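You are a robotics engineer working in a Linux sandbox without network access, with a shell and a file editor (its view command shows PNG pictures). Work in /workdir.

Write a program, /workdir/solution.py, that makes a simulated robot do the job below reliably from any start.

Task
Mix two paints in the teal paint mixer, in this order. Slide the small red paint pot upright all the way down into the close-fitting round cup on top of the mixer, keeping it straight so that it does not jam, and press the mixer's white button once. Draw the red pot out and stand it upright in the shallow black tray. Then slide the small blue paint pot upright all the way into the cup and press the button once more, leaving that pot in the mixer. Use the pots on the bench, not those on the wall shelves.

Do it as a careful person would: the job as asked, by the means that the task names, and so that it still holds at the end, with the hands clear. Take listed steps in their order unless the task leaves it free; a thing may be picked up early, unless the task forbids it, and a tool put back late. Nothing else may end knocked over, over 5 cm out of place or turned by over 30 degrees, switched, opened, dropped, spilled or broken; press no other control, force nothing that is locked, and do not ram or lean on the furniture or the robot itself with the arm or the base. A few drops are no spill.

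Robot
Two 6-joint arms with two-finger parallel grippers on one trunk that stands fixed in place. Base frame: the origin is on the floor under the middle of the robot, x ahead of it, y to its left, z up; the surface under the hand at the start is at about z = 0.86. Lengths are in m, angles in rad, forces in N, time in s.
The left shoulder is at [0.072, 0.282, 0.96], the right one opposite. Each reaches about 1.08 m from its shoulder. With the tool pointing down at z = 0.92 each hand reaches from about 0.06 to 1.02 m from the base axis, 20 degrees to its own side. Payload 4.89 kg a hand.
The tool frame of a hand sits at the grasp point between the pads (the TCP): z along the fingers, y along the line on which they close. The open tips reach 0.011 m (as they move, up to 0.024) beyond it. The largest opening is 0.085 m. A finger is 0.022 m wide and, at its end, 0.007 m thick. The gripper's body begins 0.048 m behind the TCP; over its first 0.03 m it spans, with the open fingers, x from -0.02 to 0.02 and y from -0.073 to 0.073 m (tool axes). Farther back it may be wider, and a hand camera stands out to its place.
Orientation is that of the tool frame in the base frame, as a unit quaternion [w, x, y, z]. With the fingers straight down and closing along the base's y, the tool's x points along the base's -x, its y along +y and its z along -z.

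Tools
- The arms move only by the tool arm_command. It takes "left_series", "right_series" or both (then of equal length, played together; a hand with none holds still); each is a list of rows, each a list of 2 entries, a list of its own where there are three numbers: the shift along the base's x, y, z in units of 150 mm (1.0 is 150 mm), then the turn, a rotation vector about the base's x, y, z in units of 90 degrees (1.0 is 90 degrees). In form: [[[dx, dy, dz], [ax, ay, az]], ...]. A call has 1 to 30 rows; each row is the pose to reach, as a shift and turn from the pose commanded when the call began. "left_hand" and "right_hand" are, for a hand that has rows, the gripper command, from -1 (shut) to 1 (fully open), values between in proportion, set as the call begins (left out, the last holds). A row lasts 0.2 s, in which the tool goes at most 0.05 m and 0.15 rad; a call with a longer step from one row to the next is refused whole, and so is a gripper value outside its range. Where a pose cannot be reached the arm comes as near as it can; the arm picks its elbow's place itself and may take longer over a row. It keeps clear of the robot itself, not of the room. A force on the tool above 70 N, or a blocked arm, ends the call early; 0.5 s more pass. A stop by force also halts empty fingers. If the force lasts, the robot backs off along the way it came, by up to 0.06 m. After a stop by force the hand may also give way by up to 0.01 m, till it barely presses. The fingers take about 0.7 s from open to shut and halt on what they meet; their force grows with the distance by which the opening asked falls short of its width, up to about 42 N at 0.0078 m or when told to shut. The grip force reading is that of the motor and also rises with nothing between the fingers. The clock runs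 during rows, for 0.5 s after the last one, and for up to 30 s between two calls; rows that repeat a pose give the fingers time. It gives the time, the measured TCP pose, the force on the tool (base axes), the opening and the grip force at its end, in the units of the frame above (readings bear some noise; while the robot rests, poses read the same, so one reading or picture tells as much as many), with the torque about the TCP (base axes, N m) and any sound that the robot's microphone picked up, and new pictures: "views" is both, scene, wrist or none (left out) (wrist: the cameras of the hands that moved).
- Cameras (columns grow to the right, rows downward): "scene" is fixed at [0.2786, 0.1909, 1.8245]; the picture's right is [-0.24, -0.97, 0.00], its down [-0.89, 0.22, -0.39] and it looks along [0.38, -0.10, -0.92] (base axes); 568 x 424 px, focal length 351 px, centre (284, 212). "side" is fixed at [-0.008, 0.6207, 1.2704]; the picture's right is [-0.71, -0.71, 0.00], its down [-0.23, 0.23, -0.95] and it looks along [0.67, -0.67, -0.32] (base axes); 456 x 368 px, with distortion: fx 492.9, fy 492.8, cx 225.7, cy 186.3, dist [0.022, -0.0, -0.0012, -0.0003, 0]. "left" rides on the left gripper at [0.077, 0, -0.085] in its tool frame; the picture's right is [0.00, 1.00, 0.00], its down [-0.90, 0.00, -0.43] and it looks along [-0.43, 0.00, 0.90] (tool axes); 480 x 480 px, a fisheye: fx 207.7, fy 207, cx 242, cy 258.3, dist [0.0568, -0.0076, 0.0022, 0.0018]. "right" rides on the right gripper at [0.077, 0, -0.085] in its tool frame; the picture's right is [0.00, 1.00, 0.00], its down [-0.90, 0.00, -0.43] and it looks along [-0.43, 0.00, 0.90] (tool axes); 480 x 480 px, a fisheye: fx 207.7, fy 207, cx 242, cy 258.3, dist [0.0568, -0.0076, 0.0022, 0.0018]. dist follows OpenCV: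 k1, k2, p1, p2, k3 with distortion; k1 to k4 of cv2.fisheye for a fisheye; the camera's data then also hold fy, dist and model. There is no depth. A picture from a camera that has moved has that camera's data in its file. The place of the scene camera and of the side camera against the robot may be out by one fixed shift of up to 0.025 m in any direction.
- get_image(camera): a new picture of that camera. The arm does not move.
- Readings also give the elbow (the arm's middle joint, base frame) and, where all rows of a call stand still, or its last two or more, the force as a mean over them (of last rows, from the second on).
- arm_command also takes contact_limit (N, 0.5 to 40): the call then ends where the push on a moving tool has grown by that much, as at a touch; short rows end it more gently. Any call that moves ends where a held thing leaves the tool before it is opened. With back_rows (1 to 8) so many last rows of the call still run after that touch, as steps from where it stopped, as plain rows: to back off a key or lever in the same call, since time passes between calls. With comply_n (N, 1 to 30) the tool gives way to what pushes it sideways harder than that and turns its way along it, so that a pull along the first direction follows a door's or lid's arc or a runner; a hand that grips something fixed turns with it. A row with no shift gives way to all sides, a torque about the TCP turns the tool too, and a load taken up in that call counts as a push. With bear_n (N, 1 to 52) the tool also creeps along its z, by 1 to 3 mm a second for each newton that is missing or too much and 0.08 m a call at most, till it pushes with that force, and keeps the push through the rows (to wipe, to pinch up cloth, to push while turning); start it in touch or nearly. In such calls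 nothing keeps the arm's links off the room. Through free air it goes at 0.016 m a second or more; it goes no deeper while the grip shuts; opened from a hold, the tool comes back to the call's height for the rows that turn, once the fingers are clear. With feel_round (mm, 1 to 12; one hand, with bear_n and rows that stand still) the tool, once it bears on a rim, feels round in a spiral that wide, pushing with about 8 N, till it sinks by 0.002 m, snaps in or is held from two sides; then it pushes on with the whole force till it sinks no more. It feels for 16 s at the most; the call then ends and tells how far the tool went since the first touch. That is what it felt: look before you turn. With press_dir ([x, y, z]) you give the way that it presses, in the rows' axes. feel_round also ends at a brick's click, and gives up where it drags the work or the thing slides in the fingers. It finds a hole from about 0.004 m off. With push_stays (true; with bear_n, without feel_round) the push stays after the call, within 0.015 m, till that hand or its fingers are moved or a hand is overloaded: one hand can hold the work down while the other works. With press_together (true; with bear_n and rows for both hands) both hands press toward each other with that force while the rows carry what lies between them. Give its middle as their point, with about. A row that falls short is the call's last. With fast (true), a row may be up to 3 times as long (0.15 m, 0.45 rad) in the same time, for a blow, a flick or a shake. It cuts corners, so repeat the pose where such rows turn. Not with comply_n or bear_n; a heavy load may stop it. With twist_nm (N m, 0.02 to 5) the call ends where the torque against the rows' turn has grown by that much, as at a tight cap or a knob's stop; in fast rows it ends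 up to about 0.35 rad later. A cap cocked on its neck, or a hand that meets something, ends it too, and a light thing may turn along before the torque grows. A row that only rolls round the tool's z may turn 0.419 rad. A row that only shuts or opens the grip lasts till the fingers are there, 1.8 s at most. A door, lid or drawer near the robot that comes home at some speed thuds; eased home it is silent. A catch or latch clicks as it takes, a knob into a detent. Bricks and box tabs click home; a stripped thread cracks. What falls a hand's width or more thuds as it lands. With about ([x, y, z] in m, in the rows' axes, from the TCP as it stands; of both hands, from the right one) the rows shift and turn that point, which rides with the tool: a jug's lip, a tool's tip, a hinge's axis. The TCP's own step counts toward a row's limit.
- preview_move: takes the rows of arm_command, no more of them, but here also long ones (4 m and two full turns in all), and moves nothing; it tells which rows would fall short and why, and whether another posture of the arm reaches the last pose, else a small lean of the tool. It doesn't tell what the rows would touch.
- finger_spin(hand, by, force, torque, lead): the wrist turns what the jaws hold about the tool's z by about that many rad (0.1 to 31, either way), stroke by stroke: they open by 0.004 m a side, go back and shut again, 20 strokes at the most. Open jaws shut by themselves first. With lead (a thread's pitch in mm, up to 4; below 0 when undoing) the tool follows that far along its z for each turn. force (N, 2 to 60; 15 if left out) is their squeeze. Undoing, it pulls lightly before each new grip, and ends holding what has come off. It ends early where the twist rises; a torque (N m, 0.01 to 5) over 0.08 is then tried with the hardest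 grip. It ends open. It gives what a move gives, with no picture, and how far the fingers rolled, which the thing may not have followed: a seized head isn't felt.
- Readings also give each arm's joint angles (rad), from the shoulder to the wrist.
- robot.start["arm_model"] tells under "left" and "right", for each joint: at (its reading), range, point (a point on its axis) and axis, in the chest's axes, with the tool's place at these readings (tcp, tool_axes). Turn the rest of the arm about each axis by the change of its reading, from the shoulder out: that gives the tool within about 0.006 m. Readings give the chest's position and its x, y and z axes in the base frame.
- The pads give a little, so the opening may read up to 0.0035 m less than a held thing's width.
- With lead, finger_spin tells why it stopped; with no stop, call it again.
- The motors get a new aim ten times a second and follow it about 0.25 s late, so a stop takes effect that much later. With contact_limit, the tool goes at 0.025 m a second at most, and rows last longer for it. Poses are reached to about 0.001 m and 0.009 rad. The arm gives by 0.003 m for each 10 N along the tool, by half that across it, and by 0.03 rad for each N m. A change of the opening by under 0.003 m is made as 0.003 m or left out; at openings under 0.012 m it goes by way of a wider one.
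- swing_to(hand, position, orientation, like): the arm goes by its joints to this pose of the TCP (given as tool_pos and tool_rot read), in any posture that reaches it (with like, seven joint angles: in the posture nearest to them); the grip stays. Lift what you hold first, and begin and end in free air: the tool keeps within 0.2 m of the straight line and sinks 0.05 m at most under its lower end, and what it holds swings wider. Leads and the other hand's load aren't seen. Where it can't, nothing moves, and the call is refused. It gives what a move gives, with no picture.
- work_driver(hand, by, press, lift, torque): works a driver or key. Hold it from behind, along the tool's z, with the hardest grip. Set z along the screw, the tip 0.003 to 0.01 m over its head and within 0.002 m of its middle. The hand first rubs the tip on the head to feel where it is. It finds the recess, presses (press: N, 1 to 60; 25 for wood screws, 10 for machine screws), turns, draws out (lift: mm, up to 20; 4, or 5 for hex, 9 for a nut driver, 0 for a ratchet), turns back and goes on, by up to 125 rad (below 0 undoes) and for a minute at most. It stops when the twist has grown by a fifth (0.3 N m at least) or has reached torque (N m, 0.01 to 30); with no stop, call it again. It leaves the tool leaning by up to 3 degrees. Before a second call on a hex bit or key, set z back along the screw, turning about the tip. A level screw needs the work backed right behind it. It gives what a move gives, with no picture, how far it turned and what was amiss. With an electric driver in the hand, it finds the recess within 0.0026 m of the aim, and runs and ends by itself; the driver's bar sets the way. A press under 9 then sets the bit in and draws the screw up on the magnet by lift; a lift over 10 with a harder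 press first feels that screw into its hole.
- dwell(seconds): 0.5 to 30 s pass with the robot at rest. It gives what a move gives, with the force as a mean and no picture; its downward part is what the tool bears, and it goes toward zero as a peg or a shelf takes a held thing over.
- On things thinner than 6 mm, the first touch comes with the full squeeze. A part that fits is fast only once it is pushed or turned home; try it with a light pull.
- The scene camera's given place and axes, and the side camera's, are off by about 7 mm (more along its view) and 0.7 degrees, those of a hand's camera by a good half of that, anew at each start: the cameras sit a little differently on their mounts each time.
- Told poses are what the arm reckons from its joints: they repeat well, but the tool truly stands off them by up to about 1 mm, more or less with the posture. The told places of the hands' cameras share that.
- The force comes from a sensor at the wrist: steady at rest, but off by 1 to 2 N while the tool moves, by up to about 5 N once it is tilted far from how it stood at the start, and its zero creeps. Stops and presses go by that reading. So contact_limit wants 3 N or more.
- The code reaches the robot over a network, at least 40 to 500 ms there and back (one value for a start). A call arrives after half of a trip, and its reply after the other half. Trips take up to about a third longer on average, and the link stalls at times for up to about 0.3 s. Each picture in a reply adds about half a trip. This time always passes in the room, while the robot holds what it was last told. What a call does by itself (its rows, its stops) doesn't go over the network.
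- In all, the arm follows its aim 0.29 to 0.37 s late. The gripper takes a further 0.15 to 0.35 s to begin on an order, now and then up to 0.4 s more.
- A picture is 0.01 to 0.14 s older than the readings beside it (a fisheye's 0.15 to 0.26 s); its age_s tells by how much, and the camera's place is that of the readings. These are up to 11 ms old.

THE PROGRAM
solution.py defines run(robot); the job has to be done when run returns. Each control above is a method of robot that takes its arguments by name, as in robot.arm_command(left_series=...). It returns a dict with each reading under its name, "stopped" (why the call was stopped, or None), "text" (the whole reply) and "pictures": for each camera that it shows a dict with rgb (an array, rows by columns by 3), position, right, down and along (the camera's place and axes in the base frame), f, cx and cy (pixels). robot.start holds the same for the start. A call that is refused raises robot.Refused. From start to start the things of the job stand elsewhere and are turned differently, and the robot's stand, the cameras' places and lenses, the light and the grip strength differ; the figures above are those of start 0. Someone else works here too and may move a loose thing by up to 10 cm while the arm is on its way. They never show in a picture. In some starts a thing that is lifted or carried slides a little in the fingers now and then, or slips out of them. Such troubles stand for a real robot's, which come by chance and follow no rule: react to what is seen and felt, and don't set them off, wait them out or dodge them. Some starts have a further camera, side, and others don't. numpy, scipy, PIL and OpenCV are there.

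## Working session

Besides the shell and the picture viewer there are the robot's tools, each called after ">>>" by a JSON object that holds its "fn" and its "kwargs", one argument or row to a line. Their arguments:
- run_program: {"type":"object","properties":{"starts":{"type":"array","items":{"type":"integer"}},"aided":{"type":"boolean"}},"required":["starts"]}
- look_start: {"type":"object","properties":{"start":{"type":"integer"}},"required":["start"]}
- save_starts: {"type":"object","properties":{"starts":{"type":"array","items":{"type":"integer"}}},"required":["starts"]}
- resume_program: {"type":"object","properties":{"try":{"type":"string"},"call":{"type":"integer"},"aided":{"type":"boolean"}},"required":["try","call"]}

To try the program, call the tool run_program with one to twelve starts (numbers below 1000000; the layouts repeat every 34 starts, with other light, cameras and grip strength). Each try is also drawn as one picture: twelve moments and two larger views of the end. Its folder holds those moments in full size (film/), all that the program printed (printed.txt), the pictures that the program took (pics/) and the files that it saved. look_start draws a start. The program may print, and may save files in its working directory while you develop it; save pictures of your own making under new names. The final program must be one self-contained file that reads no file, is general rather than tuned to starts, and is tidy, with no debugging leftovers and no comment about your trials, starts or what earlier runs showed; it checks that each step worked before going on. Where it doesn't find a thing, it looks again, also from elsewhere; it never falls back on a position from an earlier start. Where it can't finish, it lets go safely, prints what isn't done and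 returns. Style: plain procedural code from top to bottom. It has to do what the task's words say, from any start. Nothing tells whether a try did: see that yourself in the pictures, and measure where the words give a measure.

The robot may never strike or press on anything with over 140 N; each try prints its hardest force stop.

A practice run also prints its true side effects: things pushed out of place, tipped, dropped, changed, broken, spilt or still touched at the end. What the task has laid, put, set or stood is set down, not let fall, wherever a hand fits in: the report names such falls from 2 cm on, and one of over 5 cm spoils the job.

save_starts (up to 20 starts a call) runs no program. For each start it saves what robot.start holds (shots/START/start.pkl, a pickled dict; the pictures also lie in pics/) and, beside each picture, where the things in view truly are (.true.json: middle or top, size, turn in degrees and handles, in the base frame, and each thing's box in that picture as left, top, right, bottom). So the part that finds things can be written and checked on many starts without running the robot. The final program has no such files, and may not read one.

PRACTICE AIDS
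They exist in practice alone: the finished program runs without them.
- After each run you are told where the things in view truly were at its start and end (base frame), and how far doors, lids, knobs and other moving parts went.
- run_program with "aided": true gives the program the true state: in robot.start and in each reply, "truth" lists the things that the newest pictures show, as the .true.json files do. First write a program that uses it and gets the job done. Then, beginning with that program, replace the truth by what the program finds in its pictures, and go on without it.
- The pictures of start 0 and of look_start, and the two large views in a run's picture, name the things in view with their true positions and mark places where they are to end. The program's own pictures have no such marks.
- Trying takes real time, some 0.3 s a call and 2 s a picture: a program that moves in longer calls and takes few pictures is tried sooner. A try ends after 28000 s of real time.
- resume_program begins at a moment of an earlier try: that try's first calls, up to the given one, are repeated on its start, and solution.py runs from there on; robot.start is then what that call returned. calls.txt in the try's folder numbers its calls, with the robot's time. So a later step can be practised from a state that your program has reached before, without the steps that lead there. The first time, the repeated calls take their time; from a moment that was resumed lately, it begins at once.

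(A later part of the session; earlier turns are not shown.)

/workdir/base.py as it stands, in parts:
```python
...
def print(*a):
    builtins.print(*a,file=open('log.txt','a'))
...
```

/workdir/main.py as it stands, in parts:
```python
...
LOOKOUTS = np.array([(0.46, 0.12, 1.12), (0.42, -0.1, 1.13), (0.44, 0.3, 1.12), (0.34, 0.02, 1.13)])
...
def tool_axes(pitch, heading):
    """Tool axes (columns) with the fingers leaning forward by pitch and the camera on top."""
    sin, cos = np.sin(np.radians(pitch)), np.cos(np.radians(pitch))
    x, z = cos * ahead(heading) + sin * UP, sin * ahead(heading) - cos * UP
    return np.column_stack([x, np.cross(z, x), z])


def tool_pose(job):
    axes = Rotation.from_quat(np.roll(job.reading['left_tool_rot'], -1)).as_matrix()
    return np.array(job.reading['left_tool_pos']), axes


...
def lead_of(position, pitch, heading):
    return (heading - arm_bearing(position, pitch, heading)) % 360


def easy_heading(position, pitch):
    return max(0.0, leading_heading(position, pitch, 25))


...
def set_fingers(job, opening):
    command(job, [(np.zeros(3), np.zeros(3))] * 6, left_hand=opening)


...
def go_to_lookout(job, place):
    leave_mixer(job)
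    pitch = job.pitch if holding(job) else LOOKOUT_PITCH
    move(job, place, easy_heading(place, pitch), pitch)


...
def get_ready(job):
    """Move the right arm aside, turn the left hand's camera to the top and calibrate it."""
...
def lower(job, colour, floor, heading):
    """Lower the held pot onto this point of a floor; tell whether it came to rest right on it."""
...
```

```bash
cd /workdir && sed -n '/stand_up/,$p' runs/015_start17/log.txt | cut -c1-200 | sed 's/F \[[^]]*\]//' | head -28; cat > ik.py <<'E'
import pickle,numpy as np
from scipy.spatial.transform import Rotation as R
from scipy.optimize import least_squares
import main as M
m=pickle.load(open('shots/0/start.pkl','rb'))['arm_model']['left']
at=np.array(m['at']); P=np.array(m['point'])+[0,0,.96]; A=np.array(m['axis']); T=np.array(m['tcp'])+[0,0,.96]; X=np.array(m['tool_axes']).T
def fk(q):
    Rt=np.eye(3); t=np.zeros(3); pts=[]
    for i in range(7):
        pts.append(Rt@P[i]+t)
        r=R.from_rotvec(A[i]*(q[i]-at[i])).as_matrix(); t=Rt@(P[i]-r@P[i])+t; Rt=Rt@r
    return Rt@T+t,Rt@X,np.array(pts)
def ik(p,pitch,h,q0):
    G=M.tool_axes(pitch,h)
    def f(q):
        a,b,_=fk(q); return np.r_[a-p,R.from_matrix(b@G.T).as_rotvec()*.3,q[2]]
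    return least_squares(f,q0).x
def path(p,pitch,h,q=np.array([.5,0,0,2,2.9,2,-2.8])):
    p0=np.array([.46,.12,1.12]); h0=M.easy_heading(p0,38)
    for s in np.linspace(0,1,12): q=ik(p0+s*(p-p0),38+s*(pitch-38),h0+s*(h-h0),q)
    return q
if __name__=='__main__':
    np.set_printoptions(precision=2,suppress=True)
    print(np.array(m['range']).T)
    for z in (1.02,.89):
      for pitch,h in ((74,40),(70,20),(70,0),(66,20)):
        p=np.array([.495,.116,z]); q=path(p,pitch,h); print(z,pitch,h,round(M.lead_of(p,pitch,h)),q,fk(q)[2][4:].round(2).tolist())
E
python ik.py
```

```text
  stand_up red
   #51 arm_c t 84.7 [0.3399, 0.0206, 1.1309]  gap 0.0413 
   #52 pic 22 left
   -> clear_edge_place . = [0.4103 0.2    0.86  ]
   #53 arm_c t 86.8 [0.4598, 0.1193, 1.1202]  gap 0.0413 
   #54 pic 23 left
   -> lying_pots red = []
   #55 pic 24 scene
   -> lying_pots red = [(array([ 0.37 , -0.08 ,  0.882]), 108)]
   #56 arm_c t 92.3 [0.29, -0.0799, 1.0191]  gap 0.0491 
   #57 pic 25 left ([0.377, -0.057, 0.876], 88) ([0.396, 0.006, 0.883], 0)
   -> lying_pots red [ 0.37  -0.08   0.882] = [(array([ 0.378, -0.056,  0.882]), 114)]
   #58 arm_c t 95.3 [0.4596, 0.12, 1.1206]  gap 0.0491 
   #59 arm_c t 99.7 [0.4605, 0.1201, 1.12]  gap 0.0491 
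   #60 arm_c t 104.0 [0.4592, 0.1199, 1.1197]  gap 0.0491 
   #61 arm_c t 114.1 [0.3766, -0.0513, 0.9902]  gap 0.0491 
   #62 arm_c t 119.2 [0.3762, -0.0516, 0.8857]  gap 0.0491 
   #63 arm_c t 121.8 [0.3763, -0.0515, 0.8852]  gap 0.0316 
   #64 arm_c t 124.0 [0.3755, -0.0512, 1.0199]  gap 0.0 stopped in row 7 (left hand): the held thing left the tool; the commanded pose is now the 
   #65 arm_c t 126.3 [0.4603, 0.1202, 1.1201]  gap 0.0 
   #66 arm_c t 130.7 [0.4595, 0.1198, 1.12]  gap 0.0 
   #67 arm_c t 135.0 [0.4604, 0.1203, 1.1203]  gap 0.0 
   #68 arm_c t 137.3 [0.4199, -0.1004, 1.1297]  gap 0.0 
   #69 pic 26 left
   -> lying_pots red = [(array([ 1.008, -0.318,  0.882]), 78), (array([ 1.048, -0.322,  0.882]), 90)]
   #70 pic 27 scene
   -> lying_pots red = []
   #71 arm_c t 143.3 [0.4396, 0.3, 1.1199]  gap 0.0 
[[-2.97 -1.66  0.    0.03 -1.15 -2.97 -3.05]
 [ 2.97  1.95  0.    2.86  4.76  2.97  3.05]]
1.02 74 40 86 [ 0.8   0.36  0.    2.07  2.69  2.85 -1.84] [[0.34, 0.12, 1.06], [0.25, 0.04, 1.06], [0.39, 0.03, 1.06]]
1.02 70 20 63 [ 0.74  0.37  0.    2.22  3.49  2.55 -2.57] [[0.32, 0.17, 1.02], [0.24, 0.08, 1.02], [0.37, 0.07, 1.07]]
1.02 70 0 35 [ 0.6   0.32 -0.    2.38  3.85  2.13 -2.91] [[0.31, 0.24, 1.01], [0.23, 0.14, 1.01], [0.36, 0.12, 1.07]]
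1.02 66 20 62 [ 0.72  0.3  -0.    2.22  3.35  2.5  -2.5 ] [[0.32, 0.18, 1.05], [0.24, 0.09, 1.05], [0.37, 0.07, 1.08]]
0.89 74 40 86 [ 0.8   0.66 -0.    2.1   3.02  2.85 -1.84] [[0.34, 0.12, 0.93], [0.25, 0.04, 0.93], [0.39, 0.03, 0.93]]
0.89 70 20 63 [ 0.74  0.72 -0.    2.22  3.85  2.55 -2.57] [[0.32, 0.17, 0.89], [0.24, 0.08, 0.89], [0.37, 0.07, 0.94]]
0.89 70 0 35 [ 0.6   0.74 -0.    2.36  4.26  2.13 -2.91] [[0.31, 0.24, 0.88], [0.23, 0.14, 0.88], [0.36, 0.12, 0.94]]
0.89 66 20 62 [ 0.72  0.66  0.    2.24  3.72  2.5  -2.5 ] [[0.32, 0.18, 0.92], [0.24, 0.09, 0.92], [0.37, 0.07, 0.95]]
```

```bash
cd /workdir && cat main.py > solution.py && cat >> solution.py <<'E'

def run(robot):
    job = SimpleNamespace(robot=robot, reading=robot.start, camera_shift=np.zeros(3), pitch=38, cup=None, cup_heading=0.0)
    get_ready(job)
    go_to_lookout(job, LOOKOUTS[0]); set_fingers(job, -0.25)
    start, axes = tool_pose(job); seen=set()
    for pitch, heading in ((74,10),(74,25),(70,0),(70,15),(70,30),(66,20),(66,40),(62,40),(62,55)):
        line=''
        for x in (0.403,0.45,0.495):
            for y in (-0.1,0.0,0.1,0.18,0.26):
                rows=[]
                for s in np.linspace(0,1,21)[1:]:
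                    p=start+s*(np.array([x,y,1.02])-start); t=tool_axes(30+s*(pitch-30),easy_heading(start,30)*(1-s)+s*heading)
                    rows.append([list((p-start)/.15),list(Rotation.from_matrix(t@axes.T).as_rotvec()/(np.pi/2))])
                for z in np.linspace(1.02,0.886,7)[1:]: rows.append([list((np.array([x,y,z])-start)/.15),rows[-1][1]])
                r=robot.preview_move(left_series=rows)['text']
                key=r[:25]
                if key not in seen and len(seen)<3: seen.add(key); print(r[:400])
                line+='x' if 'short' in r and 'no row' not in r.lower() else '.'
            line+=' '
        print(pitch,heading,line)
E
```

```text
(no output)
```

>>> {"fn": "run_program", "kwargs": {
  "starts": [10],
  "aided": true
}}

```text
start 10: the program ran to its end; ended at 76 s after 147 calls; force stops 0; side effects: none; picture: runs/016_start10/film.png
truly, at the start (base frame, m): bright paint pot middle [0.395, 0.177, 0.883], turned 81.0 degrees; paint mixer cup top [0.885, -0.06, 0.926], turned -90.0 degrees; paint mixer shake button middle [0.815, -0.03, 0.923], slid to -0.0 (shut 0.0, open 0.002); badge tray inside top [0.47, -0.141, 0.863], turned 0.0 degrees; bright paint pot middle [0.501, 0.05, 0.883], turned 132.0 degrees; badge press lever middle [0.748, -0.25, 1.191], turned to -0.0 degrees (shut 0.0, open 35.0); badge press ram middle [0.77, -0.25, 1.043], slid to -0.0 (shut 0.0, open 0.087); badge blank middle [0.585, -0.201, 0.862], turned -90.0 degrees; badge tray middle [0.47, -0.141, 0.87], turned 0.0 degrees; badge blank middle [0.585, -0.121, 0.862], turned -90.0 degrees; raw dragon casting middle [0.605, 0.25, 0.913], turned -90.0 degrees; raw robot casting middle [0.605, 0.16, 0.896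], turned -90.0 degrees; sponge middle [0.47, 0.33, 0.876]; curing box start button middle [0.72, 0.23, 0.903], slid to -0.0 (shut 0.0, open 0.002); water jug middle [0.545, 0.47, 0.932], turned -90.0 degrees; sleeve sealer dwell knob middle [0.7, -0.475, 0.919], turned to 0.0 degrees (shut 0.0, open 60.0)
truly, at the end (base frame, m): bright paint pot middle [0.395, 0.177, 0.883], turned 81.0 degrees; paint mixer cup top [0.885, -0.06, 0.926], turned -90.0 degrees; paint mixer shake button middle [0.815, -0.03, 0.923], slid to -0.0 (shut 0.0, open 0.002); badge tray inside top [0.47, -0.141, 0.863], turned 0.0 degrees; bright paint pot middle [0.501, 0.05, 0.883], turned 132.0 degrees; raw robot casting middle [0.605, 0.16, 0.896], turned -90.0 degrees; raw dragon casting middle [0.605, 0.25, 0.913], turned -90.0 degrees; sponge middle [0.47, 0.33, 0.876]; bright paint pot middle [0.685, 0.019, 0.883], turned 0.0 degrees; curing box start button middle [0.72, 0.23, 0.903], slid to -0.0 (shut 0.0, open 0.002); badge tray middle [0.47, -0.141, 0.87], turned 0.0 degrees; badge blank middle [0.585, -0.121, 0.862], turned -90.0 degrees; night bus bagged disc middle [0.506, -0.599, 0.876], turned -86.0 degrees; water jug middle [0.545, 0.47, 0.932], turned -90.0 degrees; slow tide bagged disc middle [0.505, -0.6, 0.865], turned -90.0 degrees; curing box hood middle [0.864, 0.16, 0.985], turned to -0.0 degrees (shut 0.0, open 85.0)
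truly, parts that move: paint mixer shake button slides from 0 (shut) to 2 (open) mm: -0 at the start, -0 to -0 on the way, -0 at the end; badge press lever turns from 0 (shut) to 35 (open) degrees: -0 at the start, -0 to -0 on the way, -0 at the end; badge press ram slides from 0 (shut) to 87 (open) mm: -0 at the start, -0 to -0 on the way, -0 at the end; curing box start button slides from 0 (shut) to 2 (open) mm: -0 at the start, -0 to -0 on the way, -0 at the end; sleeve sealer dwell knob turns from 0 (shut) to 60 (open) degrees: 0 at the start, 0 to 0 on the way, 0 at the end; curing box hood turns from 0 (shut) to 85 (open) degrees: -0 at the start, -0 to -0 on the way, -0 at the end; ultrasonic bath start button slides from 0 (shut) to 2 (open) mm: -0 at the start, -0 to -0 on the way, -0 at the end; paint mixer spinning cup turns from 0 (shut) to 360 (open) degrees: 0 at the start, 0 to 0 on the way, 0 at the end
every row is in reach
left hand would fall short: row 25, 26 (row 25: joint 4 at its end (1 is at the shoulder); short by 0.011 m and 0.0 rad; another posture of the arm reaches the last pose)
74 10 ....x ..... ..... 
74 25 xxx.. xx... xx... 
70 0 ....x ....x ....x 
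70 15 x.... ..... ..... 
70 30 xxx.. xxx.. xx... 
66 20 x.... ..... ..... 
66 40 x..x. x.... ..x.. 
62 40 x.... ..... ..... 
62 55 x.... ..... .....
```

```bash
cd /workdir && wc -l main.py main_v2.py && cat main.py
```

```text
  723 main.py
  621 main_v2.py
 1344 total
"""Mix the red and then the blue paint pot in the teal mixer, with the left arm.

The hand works leaning forward with its camera on top, so that the camera looks straight down on
what the fingers hold. Lengths are in metres and the hand's pitch and heading in degrees.
"""
import itertools
from types import SimpleNamespace

import cv2
import numpy as np
from scipy.optimize import least_squares
from scipy.spatial.transform import Rotation

# Sizes and colours of the things.
BENCH = 0.86
POT_HEIGHT, POT_WIDTH, SPOT_RADIUS = 0.046, 0.032, 0.011
CUP_FLOOR, CUP_DISC_RADIUS, BUTTON_TOP = BENCH + 0.066, 0.0295, BENCH + 0.066
TRAY_FLOOR, TRAY_RIM, TRAY_HALF = BENCH + 0.004, BENCH + 0.018, 0.071
CHANNEL = {'red': 0, 'blue': 2}

# Sizes of the left arm.
SHOULDER = np.array([0.06, 0.42, 0.96])
UPPER_ARM, FOREARM, WRIST_SIDE, WRIST_LINK, HAND = 0.425, 0.392, 0.127, 0.1, 0.242

# How the work is done.
UP = np.array([0.0, 0.0, 1.0])
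CARRY = BENCH + 0.16
WIDE, HALF_WIDE, OPEN, SHUT = 1.0, 0.15, -0.03, -1.0
WORK_MIDDLE, WORK_HALF = (0.68, 0.05), (0.42, 0.46)
LOOKOUTS = np.array([(0.46, 0.12, 1.12), (0.42, -0.1, 1.13), (0.44, 0.3, 1.12), (0.34, 0.02, 1.13)])
LOOKOUT_PITCH = 30
TIPPED_PITCH, TIPPED_HEADING = 74, 40
TRIES = 5


class Unfinished(Exception):
    """A step could not be done."""


# ---------------------------------------------------------------- the arm

def ahead(heading):
    return np.array([np.cos(np.radians(heading)), np.sin(np.radians(heading)), 0.0])


def tool_axes(pitch, heading):
    """Tool axes (columns) with the fingers leaning forward by pitch and the camera on top."""
    sin, cos = np.sin(np.radians(pitch)), np.cos(np.radians(pitch))
    x, z = cos * ahead(heading) + sin * UP, sin * ahead(heading) - cos * UP
    return np.column_stack([x, np.cross(z, x), z])


def tool_pose(job):
    axes = Rotation.from_quat(np.roll(job.reading['left_tool_rot'], -1)).as_matrix()
    return np.array(job.reading['left_tool_pos']), axes


def arm_bearing(position, pitch, heading):
    """Heading of the upright plane in which the upper arm and the forearm lie."""
    x, y, _ = position - HAND * tool_axes(pitch, heading)[:, 2] - SHOULDER
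    return np.degrees(np.arctan2(y, x) + np.arcsin(min(1.0, WRIST_SIDE / np.hypot(x, y))))


def leading_heading(position, pitch, lead):
    """The heading that lies `lead` to the left of the arm; the wrist's roll needs some lead."""
    heading = 0.0
    for _ in range(30):
        heading = (heading + arm_bearing(position, pitch, heading) + lead) / 2
    return heading


def lead_of(position, pitch, heading):
    return (heading - arm_bearing(position, pitch, heading)) % 360


def easy_heading(position, pitch):
    return max(0.0, leading_heading(position, pitch, 25))


def elbow_bend(position, pitch, heading):
    """The elbow's bend (rad) at this pose; 0 where it is out of reach."""
    fingers = tool_axes(pitch, heading)[:, 2]
    side = ahead(arm_bearing(position, pitch, heading) + 90)
    link = np.cross(fingers, side)
    reach = position - HAND * fingers + WRIST_SIDE * side - WRIST_LINK * link / np.linalg.norm(link) - SHOULDER
    return np.arccos(np.clip((reach @ reach - UPPER_ARM ** 2 - FOREARM ** 2) / (2 * UPPER_ARM * FOREARM), -1, 1))


def command(job, rows, **options):
    """Play rows of (shift, rotation vector), let the arm settle, and tell whether they all ran."""
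    series = [[list(shift / 0.15), list(turn / (np.pi / 2))] for shift, turn in rows + rows[-1:]]
    job.reading = job.robot.arm_command(left_series=series, **options)
    return not job.reading['stopped']


def move(job, goal, heading, pitch=None, step=0.035, **options):
    """Move the TCP along a straight line, the heading following the arm; tell whether it arrived."""
    pitch = job.pitch if pitch is None else pitch
    start, axes = tool_pose(job)
    pitch0, heading0 = np.degrees([np.arctan2(axes[2, 0], -axes[2, 2]), np.arctan2(axes[0, 1], -axes[1, 1])])
    lead0, lead = lead_of(start, pitch0, heading0), lead_of(goal, pitch, heading)
    turn = leading_heading(goal, pitch, lead) - leading_heading(start, pitch0, lead0)
    skew = Rotation.from_matrix(axes @ tool_axes(pitch0, heading0).T).as_rotvec()
    swing = max(abs(turn), abs(pitch - pitch0)) + np.degrees(np.linalg.norm(skew))
    count = int(max(np.linalg.norm(goal - start) / step, swing / 4)) + 1
    for parts in np.array_split(np.arange(1, count + 1) / count, count // 29 + 1):
        here, axes = tool_pose(job)
        rows = []
        for part in parts:
            position, lean = start + part * (goal - start), pitch0 + part * (pitch - pitch0)
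            target = tool_axes(lean, leading_heading(position, lean, lead0 + part * (lead - lead0)))
            rotation = Rotation.from_rotvec((1 - part) * skew) * Rotation.from_matrix(target @ axes.T)
            rows.append((position - here, rotation.as_rotvec()))
        if not command(job, rows, **options) or np.linalg.norm(tool_pose(job)[0] - position) > 0.01:
            return False
    return True


def rise(job, height=CARRY):
    """Go straight up to this height, where the hand is below it."""
    climb = height - tool_pose(job)[0][2]
    if climb > 0.002:
        parts = np.linspace(0, 1, int(climb / 0.025) + 2)[1:]
        command(job, [(part * climb * UP, np.zeros(3)) for part in parts])


def set_fingers(job, opening):
    command(job, [(np.zeros(3), np.zeros(3))] * 6, left_hand=opening)


def holding(job):
    return abs(job.reading['left_finger_gap'] - POT_WIDTH) < 0.005


# ---------------------------------------------------------------- pictures

def look(job, camera='left'):
    """A new picture, balanced so that the light grey bench reads 1 in all colours."""
    picture = dict(job.robot.get_image(camera=camera)['pictures'][camera], on_hand=camera == 'left')
    rgb = picture['rgb'].astype(np.float32)
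    grey = (rgb.min(2) > 0.62 * rgb.max(2)) & (rgb.max(2) > 40)
    light = grey & (rgb.max(2) >= np.median(rgb.max(2)[grey]))
    picture['image'] = rgb / np.median(rgb[light], axis=0)
    if picture['on_hand']:
        picture['position'] = picture['position'] + tool_pose(job)[1] @ job.camera_shift
    return picture


def project(picture, points):
    """Pixel columns and rows of points in the base frame."""
    rays = points - picture['position']
    x, y, z = (rays @ picture[axis] for axis in ('right', 'down', 'along'))
    k = picture.get('dist')
    if picture.get('model') == 'fisheye':
        off_axis = np.hypot(x, y) + 1e-12
        angle = np.arctan2(off_axis, z)
        scale = angle * np.polyval([k[3], k[2], k[1], k[0], 1], angle ** 2) / off_axis
    else:
        scale = 1 / z
        if k is not None:
            scale = scale * np.polyval([k[4], k[1], k[0], 1], (x * x + y * y) / (z * z))
    columns = picture['cx'] - 0.5 + picture['f'] * x * scale
    rows = picture['cy'] - 0.5 + picture.get('fy', picture['f']) * y * scale
    return columns.astype(np.float32), rows.astype(np.float32)


def sample(picture, points):
    return cv2.remap(picture['image'], *project(picture, points), cv2.INTER_LINEAR)


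def plan_view(picture, middle, height, half, cell):
    """The picture laid onto a level plane, and the base-frame point of each of its cells."""
    xs, ys = (m + np.arange(-h, h + cell / 2, cell) for m, h in zip(middle, np.broadcast_to(half, 2)))
    points = np.stack(np.broadcast_arrays(xs[:, None], ys, height), -1)
    return sample(picture, points), points


def in_view(picture, points):
    """Which points lie in the picture and, for the hand camera, clear of the hand."""
    columns, rows = project(picture, points)
    aside, below = abs(columns - picture['cx']), rows - picture['cy']
    if picture['on_hand']:
        return (below < np.where(aside > 55, 55, 0)) & (np.hypot(aside, below) < 235)
    return (aside < picture['cx'] - 5) & (abs(below) < picture['cy'] - 5)


def band_mean(image, inner, outer, cell):
    """Mean of the image over the ring between two radii, round each cell."""
    steps = np.arange(-int(outer / cell), int(outer / cell) + 1) * cell
    radii = np.hypot(steps[:, None], steps)
    kernel = ((radii >= inner) & (radii <= outer)).astype(np.float32)
    return cv2.filter2D(image, -1, kernel / kernel.sum(), borderType=cv2.BORDER_REPLICATE)


def strip_mean(image, heading, distance, half_length, half_width, cell):
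    """Mean of the image over a rectangle that lies `distance` from each cell toward the heading."""
    count = int(np.hypot(abs(distance) + half_length, half_width) / cell) + 1
    offsets = np.moveaxis(np.mgrid[-count:count + 1, -count:count + 1], 0, -1) * cell
    along, aside = offsets @ ahead(heading)[:2], offsets @ ahead(heading + 90)[:2]
    kernel = np.float32((abs(along - distance) < half_length) & (abs(aside) < half_width))
    return cv2.filter2D(image, -1, kernel / kernel.sum(), borderType=cv2.BORDER_CONSTANT)


def tint(image, colour):
    """How purely each pixel has this colour, from 0 to 1."""
    r, g, b = np.moveaxis(image, -1, 0)
    if colour == 'red':
        excess = r - np.maximum(g, b) - 1.5 * np.abs(g - b)
    elif colour == 'blue':
        excess = b - g - 2.5 * np.maximum(r - g, 0) - 2 * np.maximum(2 * g - r - b, 0)
    else:
        excess = np.minimum(g, b) - r - 0.5 * np.abs(g - b)
    return np.clip(excess / (image.max(-1) + 0.08) / 0.3, 0, 1)


def peaks(score, points, least):
    """The best few separate points whose score is over `least`, best first."""
    score, found = score.copy(), []
    while score.max() > least and len(found) < 3:
        found.append(points[np.unravel_index(score.argmax(), score.shape)])
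        score[np.linalg.norm(points - found[-1], axis=2) < 0.04] = 0
    return found


def fit_circle(picture, middle, radius, weights, band):
    """Fit a level circle where the weighted colours fall outward: middle, radius, share that fits."""
    ways = np.array([ahead(angle) for angle in range(0, 360, 5)])
    middle = middle.copy()
    for reach in (band, 0.6 * band, 0.6 * band):
        radii = radius + np.linspace(-reach, reach, 41)
        profiles = sample(picture, middle + ways[:, None] * radii[:, None]) @ np.float32(weights)
        fall = np.maximum(-np.diff(cv2.GaussianBlur(profiles, (7, 1), 0), axis=1), 0)
        weight = np.maximum(fall - 0.5 * fall.max(1, keepdims=True), 0) + 1e-9
        edge = weight @ ((radii[1:] + radii[:-1]) / 2) / weight.sum(1)
        strong = fall.max(1) >= 0.12 * np.percentile(fall.max(1), 75)
        rim = ways[strong, :2] * edge[strong, None]
        fit = least_squares(lambda c: np.linalg.norm(rim - c[:2], axis=1) - c[2], [0, 0, radius],
                            loss='cauchy', f_scale=0.0003)
        middle[:2] += fit.x[:2]
        radius = fit.x[2]
    return middle, radius, np.sum(np.abs(fit.fun) < 0.0007) / len(ways)


def camera_shift(job, pictures):
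    """How far the hand camera sits off its told place (tool axes), by the open pads' dark outline."""
    position, axes = tool_pose(job)
    lightest = dict(pictures[-1], image=np.max([p['image'].mean(2) for p in pictures], 0))
    parts = np.linspace(0.1, 0.9, 6)
    outline = np.array([[0.011, 0.0425 + 0.007 * s, 0.009] for s in parts]
                       + [[0.011 - 0.022 * s, 0.0425, 0.009] for s in parts]
                       + [[-0.011, 0.0425, 0.009 - 0.035 * s] for s in parts])
    outward = np.array([[0, 0, 1]] * 6 + [[0, -1, 0]] * 12)
    outline, outward = (np.vstack([a, a * [1, -1, 1]]) for a in (outline, outward))
    shift, steps = np.zeros(3), np.array(list(itertools.product(range(-6, 7), repeat=3)))
    for step, span in ((0.002, 0.002), (0.0006, 0.001), (0.0002, 0.001)):
        shifts = shift + step * steps
        outside, inside = (sample(lightest, position + (outline + side * outward - shifts[:, None]) @ axes.T)
                           for side in (span, -span))
        shift = shifts[(outside - inside).mean(1).argmax()]
    return shift


# ---------------------------------------------------------------- finding the things

def cup_guesses(picture, middle=WORK_MIDDLE, half=WORK_HALF):
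    """Places where a disc the size of the cup's has the mixer's teal all round it."""
    cell = 0.002
    image, points = plan_view(picture, middle, CUP_FLOOR, half, cell)
    teal = tint(image, 'teal')
    return peaks(band_mean(teal, 0.035, 0.045, cell) - band_mean(teal, 0, 0.028, cell), points, 0.5)


def find_cup(picture, near):
    """The exact middle of the cup's floor, seen from straight above, or None."""
    for guess in cup_guesses(picture, near, 0.07):
        middle, radius, share = fit_circle(picture, guess, CUP_DISC_RADIUS, (1, -0.5, -0.5), 0.005)
        if share > 0.4 and abs(radius - CUP_DISC_RADIUS) < 0.002:
            return middle
    return None


def find_button(picture, cup):
    """The middle of the small white patch on the mixer's teal top, or None."""
    cell = 0.001
    image, points = plan_view(picture, cup, BUTTON_TOP, 0.13, cell)
    white = np.clip(image.min(2), 0, 0.8) / 0.8
    score = band_mean(white, 0, 0.009, cell) * band_mean(tint(image, 'teal'), 0.014, 0.019, cell) ** 2
    return next(iter(peaks(score, points, 0.25)), None)


def find_lids(picture, colour, middle=WORK_MIDDLE, half=WORK_HALF, height=BENCH + POT_HEIGHT):
    """Middles of pots' lids, roundest first: a coloured spot in a black ring, whose size gives its height."""
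    cell, channel = 0.001, CHANNEL[colour]
    image, points = plan_view(picture, middle, height, half, cell)
    spot = band_mean(image, 0, 0.008, cell)
    ring = np.sort([np.min([np.roll(image[..., channel], np.rint(radius / cell * ahead(angle)[:2]).astype(int), (0, 1))
                            for radius in (0.0125, 0.014, 0.0155)], 0) for angle in range(0, 360, 30)], 0)
    dark = np.clip(1 - (ring[-2] + ring[6] + 0.1) / (2 * spot[..., channel] + 0.1), 0, 1)
    lids = []
    for guess in peaks(cv2.GaussianBlur(tint(spot, colour) * dark, (0, 0), 1), points, 0.25):
        centre, radius, share = fit_circle(picture, guess, SPOT_RADIUS, np.eye(3)[channel], 0.003)
        if share > 0.75 and abs(radius / SPOT_RADIUS - 1) < 0.2:
            lids.append((share, picture['position'] + (centre - picture['position']) * SPOT_RADIUS / radius))
    return [lid for _, lid in sorted(lids, key=lambda entry: -entry[0])]


def find_lid(picture, colour, near, half):
    """The middle of the lid within `half` of this point and at about its height, or None."""
    lids = find_lids(picture, colour, near, half + 0.02, near[2])
    return next((lid for lid in lids if abs(lid[2] - near[2]) < 0.025), None)


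def pot_guesses(job, picture, colour):
    """Where the lids of upright pots of this colour are, on the bench within the arm's reach."""
    height, eye = BENCH + POT_HEIGHT, picture['position']
    lids = [eye + (lid - eye) * (height - eye[2]) / (lid[2] - eye[2]) for lid in find_lids(picture, colour)]
    return [lid for lid in lids if within_reach(job, lid)]


def lying_pots(picture, colour, middle=WORK_MIDDLE, half=WORK_HALF, least=0.3):
< truncated lines 325-381 >
... go_to_lookout(job, place):
    leave_mixer(job)
    pitch = job.pitch if holding(job) else LOOKOUT_PITCH
    move(job, place, easy_heading(place, pitch), pitch)


def search(job, guesses):
    """Look over the bench from one place after another, and yield each likely place of a thing."""
    for place in LOOKOUTS:
        go_to_lookout(job, place)
        yield from guesses(look(job))[:2] or guesses(look(job, 'scene'))[:1]


# ---------------------------------------------------------------- the steps

def get_ready(job):
    """Move the right arm aside, turn the left hand's camera to the top and calibrate it."""
    aside = np.array([0.33, -0.55, 1.25]) - job.reading['right_tool_pos']
    job.robot.arm_command(right_series=[[list(part * aside / 0.15), [0, 0, 0]] for part in np.linspace(0, 1, 16)[1:]])
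    orientation = np.roll(Rotation.from_matrix(tool_axes(LOOKOUT_PITCH, 5)).as_quat(), 1)
    job.reading = job.robot.swing_to(hand='left', position=[0.42, 0.0, 1.13], orientation=list(orientation),
                                     like=[0.5, 0, 0, 2.0, 2.9, 2.0, -2.8])
    set_fingers(job, WIDE)
    pictures = [look(job)]
    for offset in ([0.1, -0.09, -0.04], [0.08, 0.0, -0.04], [0.0, 0.0, 0.0]):
        go_to_lookout(job, LOOKOUTS[0] + offset)
        pictures.append(look(job))
    job.camera_shift = camera_shift(job, pictures)


def gate(job):
    """The free place in front of the mixer, by which the hand comes to it and leaves it."""
    return job.cup + [-0.2, 0, 0.1]


def grip_point(lid, heading):
    return lid - 0.007 * ahead(heading) - 0.002 * UP


def at_height(point, height):
    return np.array([point[0], point[1], height])


def locate_mixer(job):
    """Find the cup and the button, and choose the hand's pitch and heading for work there."""
    for guess in search(job, cup_guesses):
        for job.pitch in range(38, 60, 4):
            job.cup_heading = max(-4.0, leading_heading(guess, job.pitch, 14))
            if elbow_bend(guess + 0.085 * UP, job.pitch, job.cup_heading) > 0.3:
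                break
        job.cup = guess
        move(job, gate(job), job.cup_heading, left_hand=WIDE)
        picture = look(job)
        nearer = cup_guesses(picture, guess, 0.1)
        job.button = find_button(picture, nearer[0]) if nearer else None
        if job.button is None:
            continue
        move(job, at_height(grip_point(nearer[0], job.cup_heading), CUP_FLOOR + 0.075), job.cup_heading)
        cup = find_cup(look(job), nearer[0])
        move(job, gate(job), job.cup_heading)
        if cup is not None:
            job.cup = cup
            return
    raise Unfinished('the mixer was not found')


def grasp(job, colour, lid, heading):
    """Come down round an upright pot, looking again at each stage, and lift it.

    Returns where the lid was last seen, or None where it was lost from sight.
    """
    height = lid[2]
    for clearance in (0.04, 0):
        gentle = {} if clearance else {'contact_limit': 5}
        arrived = move(job, grip_point(lid, heading) + clearance * UP, heading, left_hand=OPEN, **gentle)
        seen = find_lid(look(job), colour, lid, 0.12)
        if seen is None or not arrived or np.linalg.norm((seen - lid)[:2]) > (0.012 if clearance else 0.005):
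            rise(job)
            return seen
        lid = at_height(seen, height)
    set_fingers(job, SHUT)
    if not holding(job):
        set_fingers(job, OPEN)
    rise(job)
    return lid


def clearest_heading(job, picture, lid, tried):
    """The heading at which the fingers and the hand have the most free bench round this pot."""
    image, points = plan_view(picture, lid, BENCH + 0.035, 0.1, 0.002)
    offsets = (points - lid) * [1, 1, 0]
    clutter = (image.min(2) < 0.4) & in_view(picture, points) & (np.linalg.norm(offsets, axis=2) > 0.024)
    easy, costs = easy_heading(lid, job.pitch), {}
    for heading in np.arange(leading_heading(lid, job.pitch, 15), easy + 60, 5):
        wrist = lid - HAND * tool_axes(job.pitch, heading)[:, 2]
        under_machines = heading > easy + 5 and wrist[0] > job.cup[0] - 0.31
        if under_machines or elbow_bend(at_height(lid, CARRY), job.pitch, heading) < 0.1:
            continue
        along, aside = offsets @ ahead(heading), abs(offsets @ ahead(heading + 90))
        fingers = (abs(along + 0.005) < 0.025) & (abs(aside - 0.03) < 0.007)
        hand = (abs(along + 0.06) < 0.035) & (aside < 0.075)
        costs[heading] = (clutter[fingers].mean() + clutter[hand].mean() + 0.001 * abs(heading - easy)
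                          + 0.3 * sum(abs(heading - other) < 12 for other in tried))
    return min(costs, key=costs.get, default=easy)


def pick_from_bench(job, colour):
    """Take the pot of this colour where it stands on the bench; tell whether the hand has it."""
    for guess in search(job, lambda picture: pot_guesses(job, picture, colour)):
        tried = []
        for _ in range(TRIES):
            heading = easy_heading(guess, job.pitch)
            move(job, at_height(guess - 0.11 * ahead(heading), CARRY), heading, LOOKOUT_PITCH, left_hand=OPEN)
            picture = look(job)
            lid = find_lid(picture, colour, guess, 0.13)
            if lid is None:
                break
            lid = at_height(lid, guess[2])
            heading = clearest_heading(job, picture, lid, tried)
            move(job, at_height(grip_point(lid, heading), CARRY - 0.015), heading)
            job.taken_from = lid, heading
            seen = grasp(job, colour, lid, heading)
            if holding(job):
                return True
            guess = lid if seen is None else at_height(seen, lid[2])
            tried = tried + [heading] if np.linalg.norm(guess - lid) < 0.01 else []
    return False


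def pick_from_mixer(job, colour):
    """Take a pot that has slipped and stands on the mixer; tell whether the hand has it."""
    move(job, gate(job), job.cup_heading, left_hand=OPEN)
    lid = find_lid(look(job), colour, job.cup + POT_HEIGHT * UP, 0.12)
    if lid is not None:
        move(job, at_height(grip_point(lid, job.cup_heading), CARRY), job.cup_heading)
        grasp(job, colour, lid, job.cup_heading)
        leave_mixer(job)
    return holding(job)


def let_go(job):
    set_fingers(job, OPEN)
    rise(job)


def set_down(job, place, heading, pitch=None):
    """Stand the held pot on this free place of the bench."""
    over = grip_point(at_height(place, CARRY), heading)
    leave_mixer(job)
    move(job, over, heading, pitch)
    move(job, at_height(over, BENCH + POT_HEIGHT + 0.025), heading, pitch)
    move(job, at_height(over, BENCH + POT_HEIGHT - 0.02), heading, pitch, step=0.003, contact_limit=6)
    let_go(job)


def stand_up(job, colour):
    """Take a lying pot from above, tip the hand over till the pot is upright, and stand it by the bench's edge."""
    go_to_lookout(job, LOOKOUTS[-1])
    place = clear_edge_place(job, look(job))
    for guess in search(job, lambda picture: lying_guesses(job, picture, colour)):
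        heading = easy_heading(guess, LOOKOUT_PITCH)
        move(job, at_height(guess - 0.08 * ahead(heading), CARRY), heading, LOOKOUT_PITCH, left_hand=HALF_WIDE)
        found = lying_pots(look(job), colour, guess, 0.07, 0.45)
        if not found:
            continue
        middle, heading = found[0]
        grip = at_height(middle + 0.005 * ahead(heading), BENCH + 0.025)
        lead = np.clip(lead_of(grip, 0, heading), 10, 350)
        aloft, over, down = ((point, leading_heading(point, 0, lead), 0)
                             for point in (LOOKOUTS[0], at_height(grip, CARRY - 0.03), grip))
        go_to_lookout(job, LOOKOUTS[0])
        if move(job, *aloft) and move(job, *over, contact_limit=10) and move(job, *down, contact_limit=6):
            set_fingers(job, SHUT)
        rise(job)
        move(job, *aloft)
        go_to_lookout(job, LOOKOUTS[0])
        if holding(job):
            set_down(job, place, TIPPED_HEADING, TIPPED_PITCH)
            return True
    return False


def fetch(job, colour):
    """Take the pot of this colour, wherever it stands or has fallen."""
    for _ in range(TRIES):
        if holding(job) or pick_from_bench(job, colour) or pick_from_mixer(job, colour):
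            return
        if not stand_up(job, colour):
            break
    raise Unfinished(f'the {colour} pot was not found where the hand can take it')


def held_lid(job, colour):
    """Where the held pot's lid is, from the TCP, or None where the hand holds no upright pot."""
    position = tool_pose(job)[0]
    lid = find_lid(look(job), colour, position, 0.025) if holding(job) else None
    return None if lid is None else lid - position


def slid_far(job, colour):
    """Whether the held pot has slid so far down in the fingers that it may hang askew."""
    offset = held_lid(job, colour)
    return offset is not None and offset[2] < -0.008


def lower(job, colour, floor, heading):
    """Lower the held pot onto this point of a floor; tell whether it came to rest right on it."""
    for clearance in (0.03, -0.008):
        offset = held_lid(job, colour)
        if offset is None:
            return False
        gentle = {} if clearance > 0 else {'contact_limit': 6, 'step': 0.003}
        move(job, floor + (POT_HEIGHT + clearance) * UP - offset, heading, **gentle)
    offset = held_lid(job, colour)
    return offset is not None and tool_pose(job)[0][2] + offset[2] < floor[2] + POT_HEIGHT + 0.005


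def lid_in_cup(job, colour):
    """The lid of the pot that stands all the way down in the cup, seen from above, or None."""
    seat = job.cup + POT_HEIGHT * UP
    move(job, grip_point(seat, job.cup_heading) + 0.04 * UP, job.cup_heading, left_hand=OPEN)
    lid = find_lid(look(job), colour, seat, 0.02)
    return at_height(lid, seat[2]) if lid is not None and np.linalg.norm(lid - seat) < 0.008 else None


def load_mixer(job, colour):
    """Bring the pot from the bench and slide it down into the cup."""
    for _ in range(2 * TRIES):
        fetch(job, colour)
        arrived = move(job, gate(job), job.cup_heading)
        if slid_far(job, colour):
            set_down(job, *job.taken_from)
        if not (arrived and holding(job)):
            continue
        move(job, at_height(grip_point(job.cup, job.cup_heading), CARRY - 0.01), job.cup_heading)
        if not slid_far(job, colour) and lower(job, colour, job.cup, job.cup_heading) or not holding(job):
            let_go(job)
            if lid_in_cup(job, colour) is not None:
                return
        else:
            set_down(job, *job.taken_from)
            locate_mixer(job)
    raise Unfinished(f'the {colour} pot did not go down into the cup')


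def display_view(job):
    """The mixer's top beside the button, where its display is."""
    image, points = plan_view(look(job), job.button, BUTTON_TOP - 0.005, 0.06, 0.001)
    return cv2.GaussianBlur(image.mean(2), (0, 0), 1) * (np.linalg.norm(points - job.cup, axis=2) > 0.055)


def mix(job):
    """Press the button once, and keep it down until the display has stopped counting."""
    axes = tool_axes(job.pitch, job.cup_heading)
    touch = job.button - 0.024 * axes[:, 2] + 0.011 * axes[:, 0]
    move(job, touch + 0.06 * UP, job.cup_heading, left_hand=SHUT)
    move(job, touch + 0.004 * UP, job.cup_heading)
    idle_force, clicked = job.reading['left_contact_force'][2], False
    for _ in range(16):
        command(job, [(-0.002 * UP, np.zeros(3))])
        if clicked or job.reading['left_contact_force'][2] - idle_force > 45:
            break
        clicked = 'click' in job.reading['text']
    changes, view = [], display_view(job)
    while len(changes) < 20 and (len(changes) < 4 or any(changes[-2:])):
        job.reading = job.robot.dwell(seconds=1.0)
        earlier, view = view, display_view(job)
        changes.append(abs(view - earlier).max() > 0.08)
    rise(job)
    job.reading = job.robot.dwell(seconds=2.0)
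    if not (clicked or any(changes)):
        raise Unfinished('the mixer did not start')


def locate_tray(job, guess):
    """Stand off above this place and return the middle of the tray's floor, or None."""
    heading = easy_heading(guess, job.pitch)
    move(job, at_height(guess - 0.1 * ahead(heading), CARRY), heading)
    return next((at_height(tray, TRAY_FLOOR) for tray in tray_guesses(look(job), guess, 0.24)), None)


def search_tray(job):
    for guess in search(job, tray_guesses):
        tray = locate_tray(job, guess)
        if tray is not None:
            return tray
    raise Unfinished('the tray was not found')


def unload_mixer(job, colour, tray):
    """Draw the pot out of the cup and stand it in the tray."""
    for _ in range(TRIES):
        lid = lid_in_cup(job, colour)
        if lid is None:
            break
        grasp(job, colour, lid, job.cup_heading)
        if holding(job):
            break
    move(job, gate(job), job.cup_heading)
    for _ in range(TRIES):
        fetch(job, colour)
        tray = locate_tray(job, tray)
        if tray is None:
            tray = search_tray(job)
        heading = easy_heading(tray, job.pitch)
        move(job, at_height(grip_point(tray, heading), TRAY_FLOOR + 0.09), heading)
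        still_there = any(np.linalg.norm((place - tray)[:2]) < 0.025 for place in tray_guesses(look(job), tray, 0.12))
        if still_there and lower(job, colour, tray, heading) or not holding(job):
            let_go(job)
            found = locate_tray(job, tray)
            lid = None if found is None else find_lid(look(job), colour, found + POT_HEIGHT * UP, 0.06)
            if lid is not None and np.linalg.norm((lid - found)[:2]) < 0.055:
                return
        rise(job)
    raise Unfinished(f'the {colour} pot could not be stood in the tray')


def withdraw(job):
    """Put down what the hand may still hold, and take the hand clear of the things."""
    if holding(job) and job.taken_from is not None:
        set_down(job, *job.taken_from)
    go_to_lookout(job, LOOKOUTS[0])


def run(robot):
    job = SimpleNamespace(robot=robot, reading=robot.start, camera_shift=np.zeros(3), pitch=LOOKOUT_PITCH,
                          cup=None, cup_heading=0.0, button=None, taken_from=None)
    undone = ['red pot into the cup', 'mix the red paint', 'red pot into the tray',
              'blue pot into the cup', 'mix the blue paint']
    try:
        get_ready(job)
        tray = search_tray(job)
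        locate_mixer(job)
        for colour in ('red', 'blue'):
            load_mixer(job, colour)
            undone.pop(0)
            mix(job)
            undone.pop(0)
            if colour == 'red':
                unload_mixer(job, colour, tray)
                undone.pop(0)
    except (Unfinished, robot.Refused) as reason:
        print(f'Stopped: {reason}. Not done: {", ".join(undone)}.')
    try:
        withdraw(job)
    except robot.Refused as reason:
        print(f'The hand could not be withdrawn: {reason}')
```

```bash
cd /workdir && ls && cat build.sh buildf.sh buildg.sh tail.py rep2.py
```

```text
aided1.py
ba.py
base.py
base2.py
build.sh
buildf.sh
buildg.sh
cal.py
cal2.py
data.py
ev.py
ev2.py
ev3.py
ev4.py
ev5.py
ev6.py
fing.pkl
ik.py
inject.py
inject2.py
kin.py
main.py
main_v1.py
main_v2.py
mont.py
pics
pm.py
rep.py
rep2.py
runs
see.py
shots
solution.py
start0
summ.py
tail.py
v
vis.py
cat main.py tail.py > solution.py
cat main.py tail.py > solution.py; sed "s/__KS__/$1/" inject.py >> solution.py
cat main.py tail.py > solution.py; sed "s/__KS__/$1/" inject2.py >> solution.py


# ---- development harness
import pickle as _pk, functools as _ft
np.set_printoptions(precision=4, suppress=True, linewidth=200)
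_P=[]; _D=[0]; _N=[0]
def _log(*a):
    with open('log.txt','a') as f: print(' '*_D[0],*a,file=f)
def _fmt(v):
    if isinstance(v,(SimpleNamespace,dict)) or callable(v): return '.'
    if isinstance(v,float): return '%.3f'%v
    return str(v)
def _wrap(name):
    f=globals()[name]
    def g(*a,**k):
        quiet=name in _LEAF
        if not quiet: _log(name,*[_fmt(x) for x in a[1:]]); _D[0]+=1
        try: r=f(*a,**k)
        finally:
            if not quiet: _D[0]-=1
        if quiet or r is not None: _log('->',name,*[_fmt(x) for x in a[1:3]] if quiet and name!='camera_shift' else [],'=',_fmt(r))
        return r
    globals()[name]=g
_LEAF='camera_shift cup_guesses find_cup find_button find_lid tray_guesses pot_guesses clearest_heading lying_pots clear_edge_place'.split()
for _n in _LEAF+[n for n in 'locate_mixer grasp pick_from_bench held_lid lower lid_in_cup load_mixer mix locate_tray unload_mixer withdraw stand_up set_down pick_from_mixer'.split() if n in globals()]: _wrap(_n)
class _Robot:
    def __init__(s,r): s.r=r; s.start=r.start; s.Refused=r.Refused; s.last=r.start
    def __getattr__(s,n):
        def g(**k):
            _N[0]+=1
            r=getattr(s.r,n)(**k)
            if n=='get_image':
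                c=k['camera']; l=s.last
                _P.append(dict(r['pictures'][c],cam=c,pos=l['left_tool_pos'],rot=l['left_tool_rot'],truth=r.get('truth'),gap=l['left_finger_gap'],t=l['time_s'],call=_N[0],tag=str(len(_P))))
                tr=[(t['centre'],round(t['tilt'])) for t in r.get('truth') or [] if t['name']=='bright paint pot' and np.linalg.norm(np.array(t['centre'])-l['left_tool_pos'])<0.2 and t['yaw']!=0]
                _log('#%d pic %d'%(_N[0],len(_P)-1),c,*tr)
            elif 'left_tool_pos' in r:
                s.last=r; heard=[l for l in r['text'].split('\n') if 'heard' in l]
                _log('#%d'%_N[0],n[:5],'t',r['time_s'],r['left_tool_pos'],'F',r['left_contact_force'],'gap',r['left_finger_gap'],*heard,(r['stopped'] or '')[:90])
            return r
        return g
_run=run
def run(robot):
    try: _run(_Robot(robot))
    finally: _pk.dump(_P,open('pics.pkl','wb'))
import sys,glob,json,numpy as np,cv2
import main as M
from vis import show
ims=[]
for r in sorted(sum([glob.glob('runs/'+a+'*') for a in sys.argv[1:]],[])):
    calls=[l.split() for l in open(r+'/calls.txt') if l.split() and l.split()[0].isdigit()]
    names=[c[3] for c in calls]
    gi=[i for i,n in enumerate(names) if n=='get_image']
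    fs=[f for f in sorted(glob.glob(r+'/pics/*.png')) if '/000_' not in f]
    last=[k for k,i in enumerate(gi) if names[i-1]=='dwell' and names[i+1]=='arm_command']
    print(r,len(gi),len(fs),last,open(r+'/printed.txt').read().strip()[-200:])
    for k in (last+[None,None])[:2]:
        if k is None: ims.append(np.zeros((101,121,3),np.uint8)); continue
        j=json.load(open(fs[k][:-3]+'json')); p={a:(np.array(b) if isinstance(b,list) else b) for a,b in j.items()}
        p['image']=cv2.imread(fs[k])[...,::-1].copy()
        c=p['position']+np.array([0.03,-0.02,0])
        im=M.plan_view(p,c,0.921,(0.06,0.072),0.0012)[0][::-1,::-1].copy()
        cv2.putText(im,r.split('start')[1],(2,14),0,0.5,(255,255,0),1); ims.append(im)
show(ims,min(6,len(ims)),gamma=.7)
```

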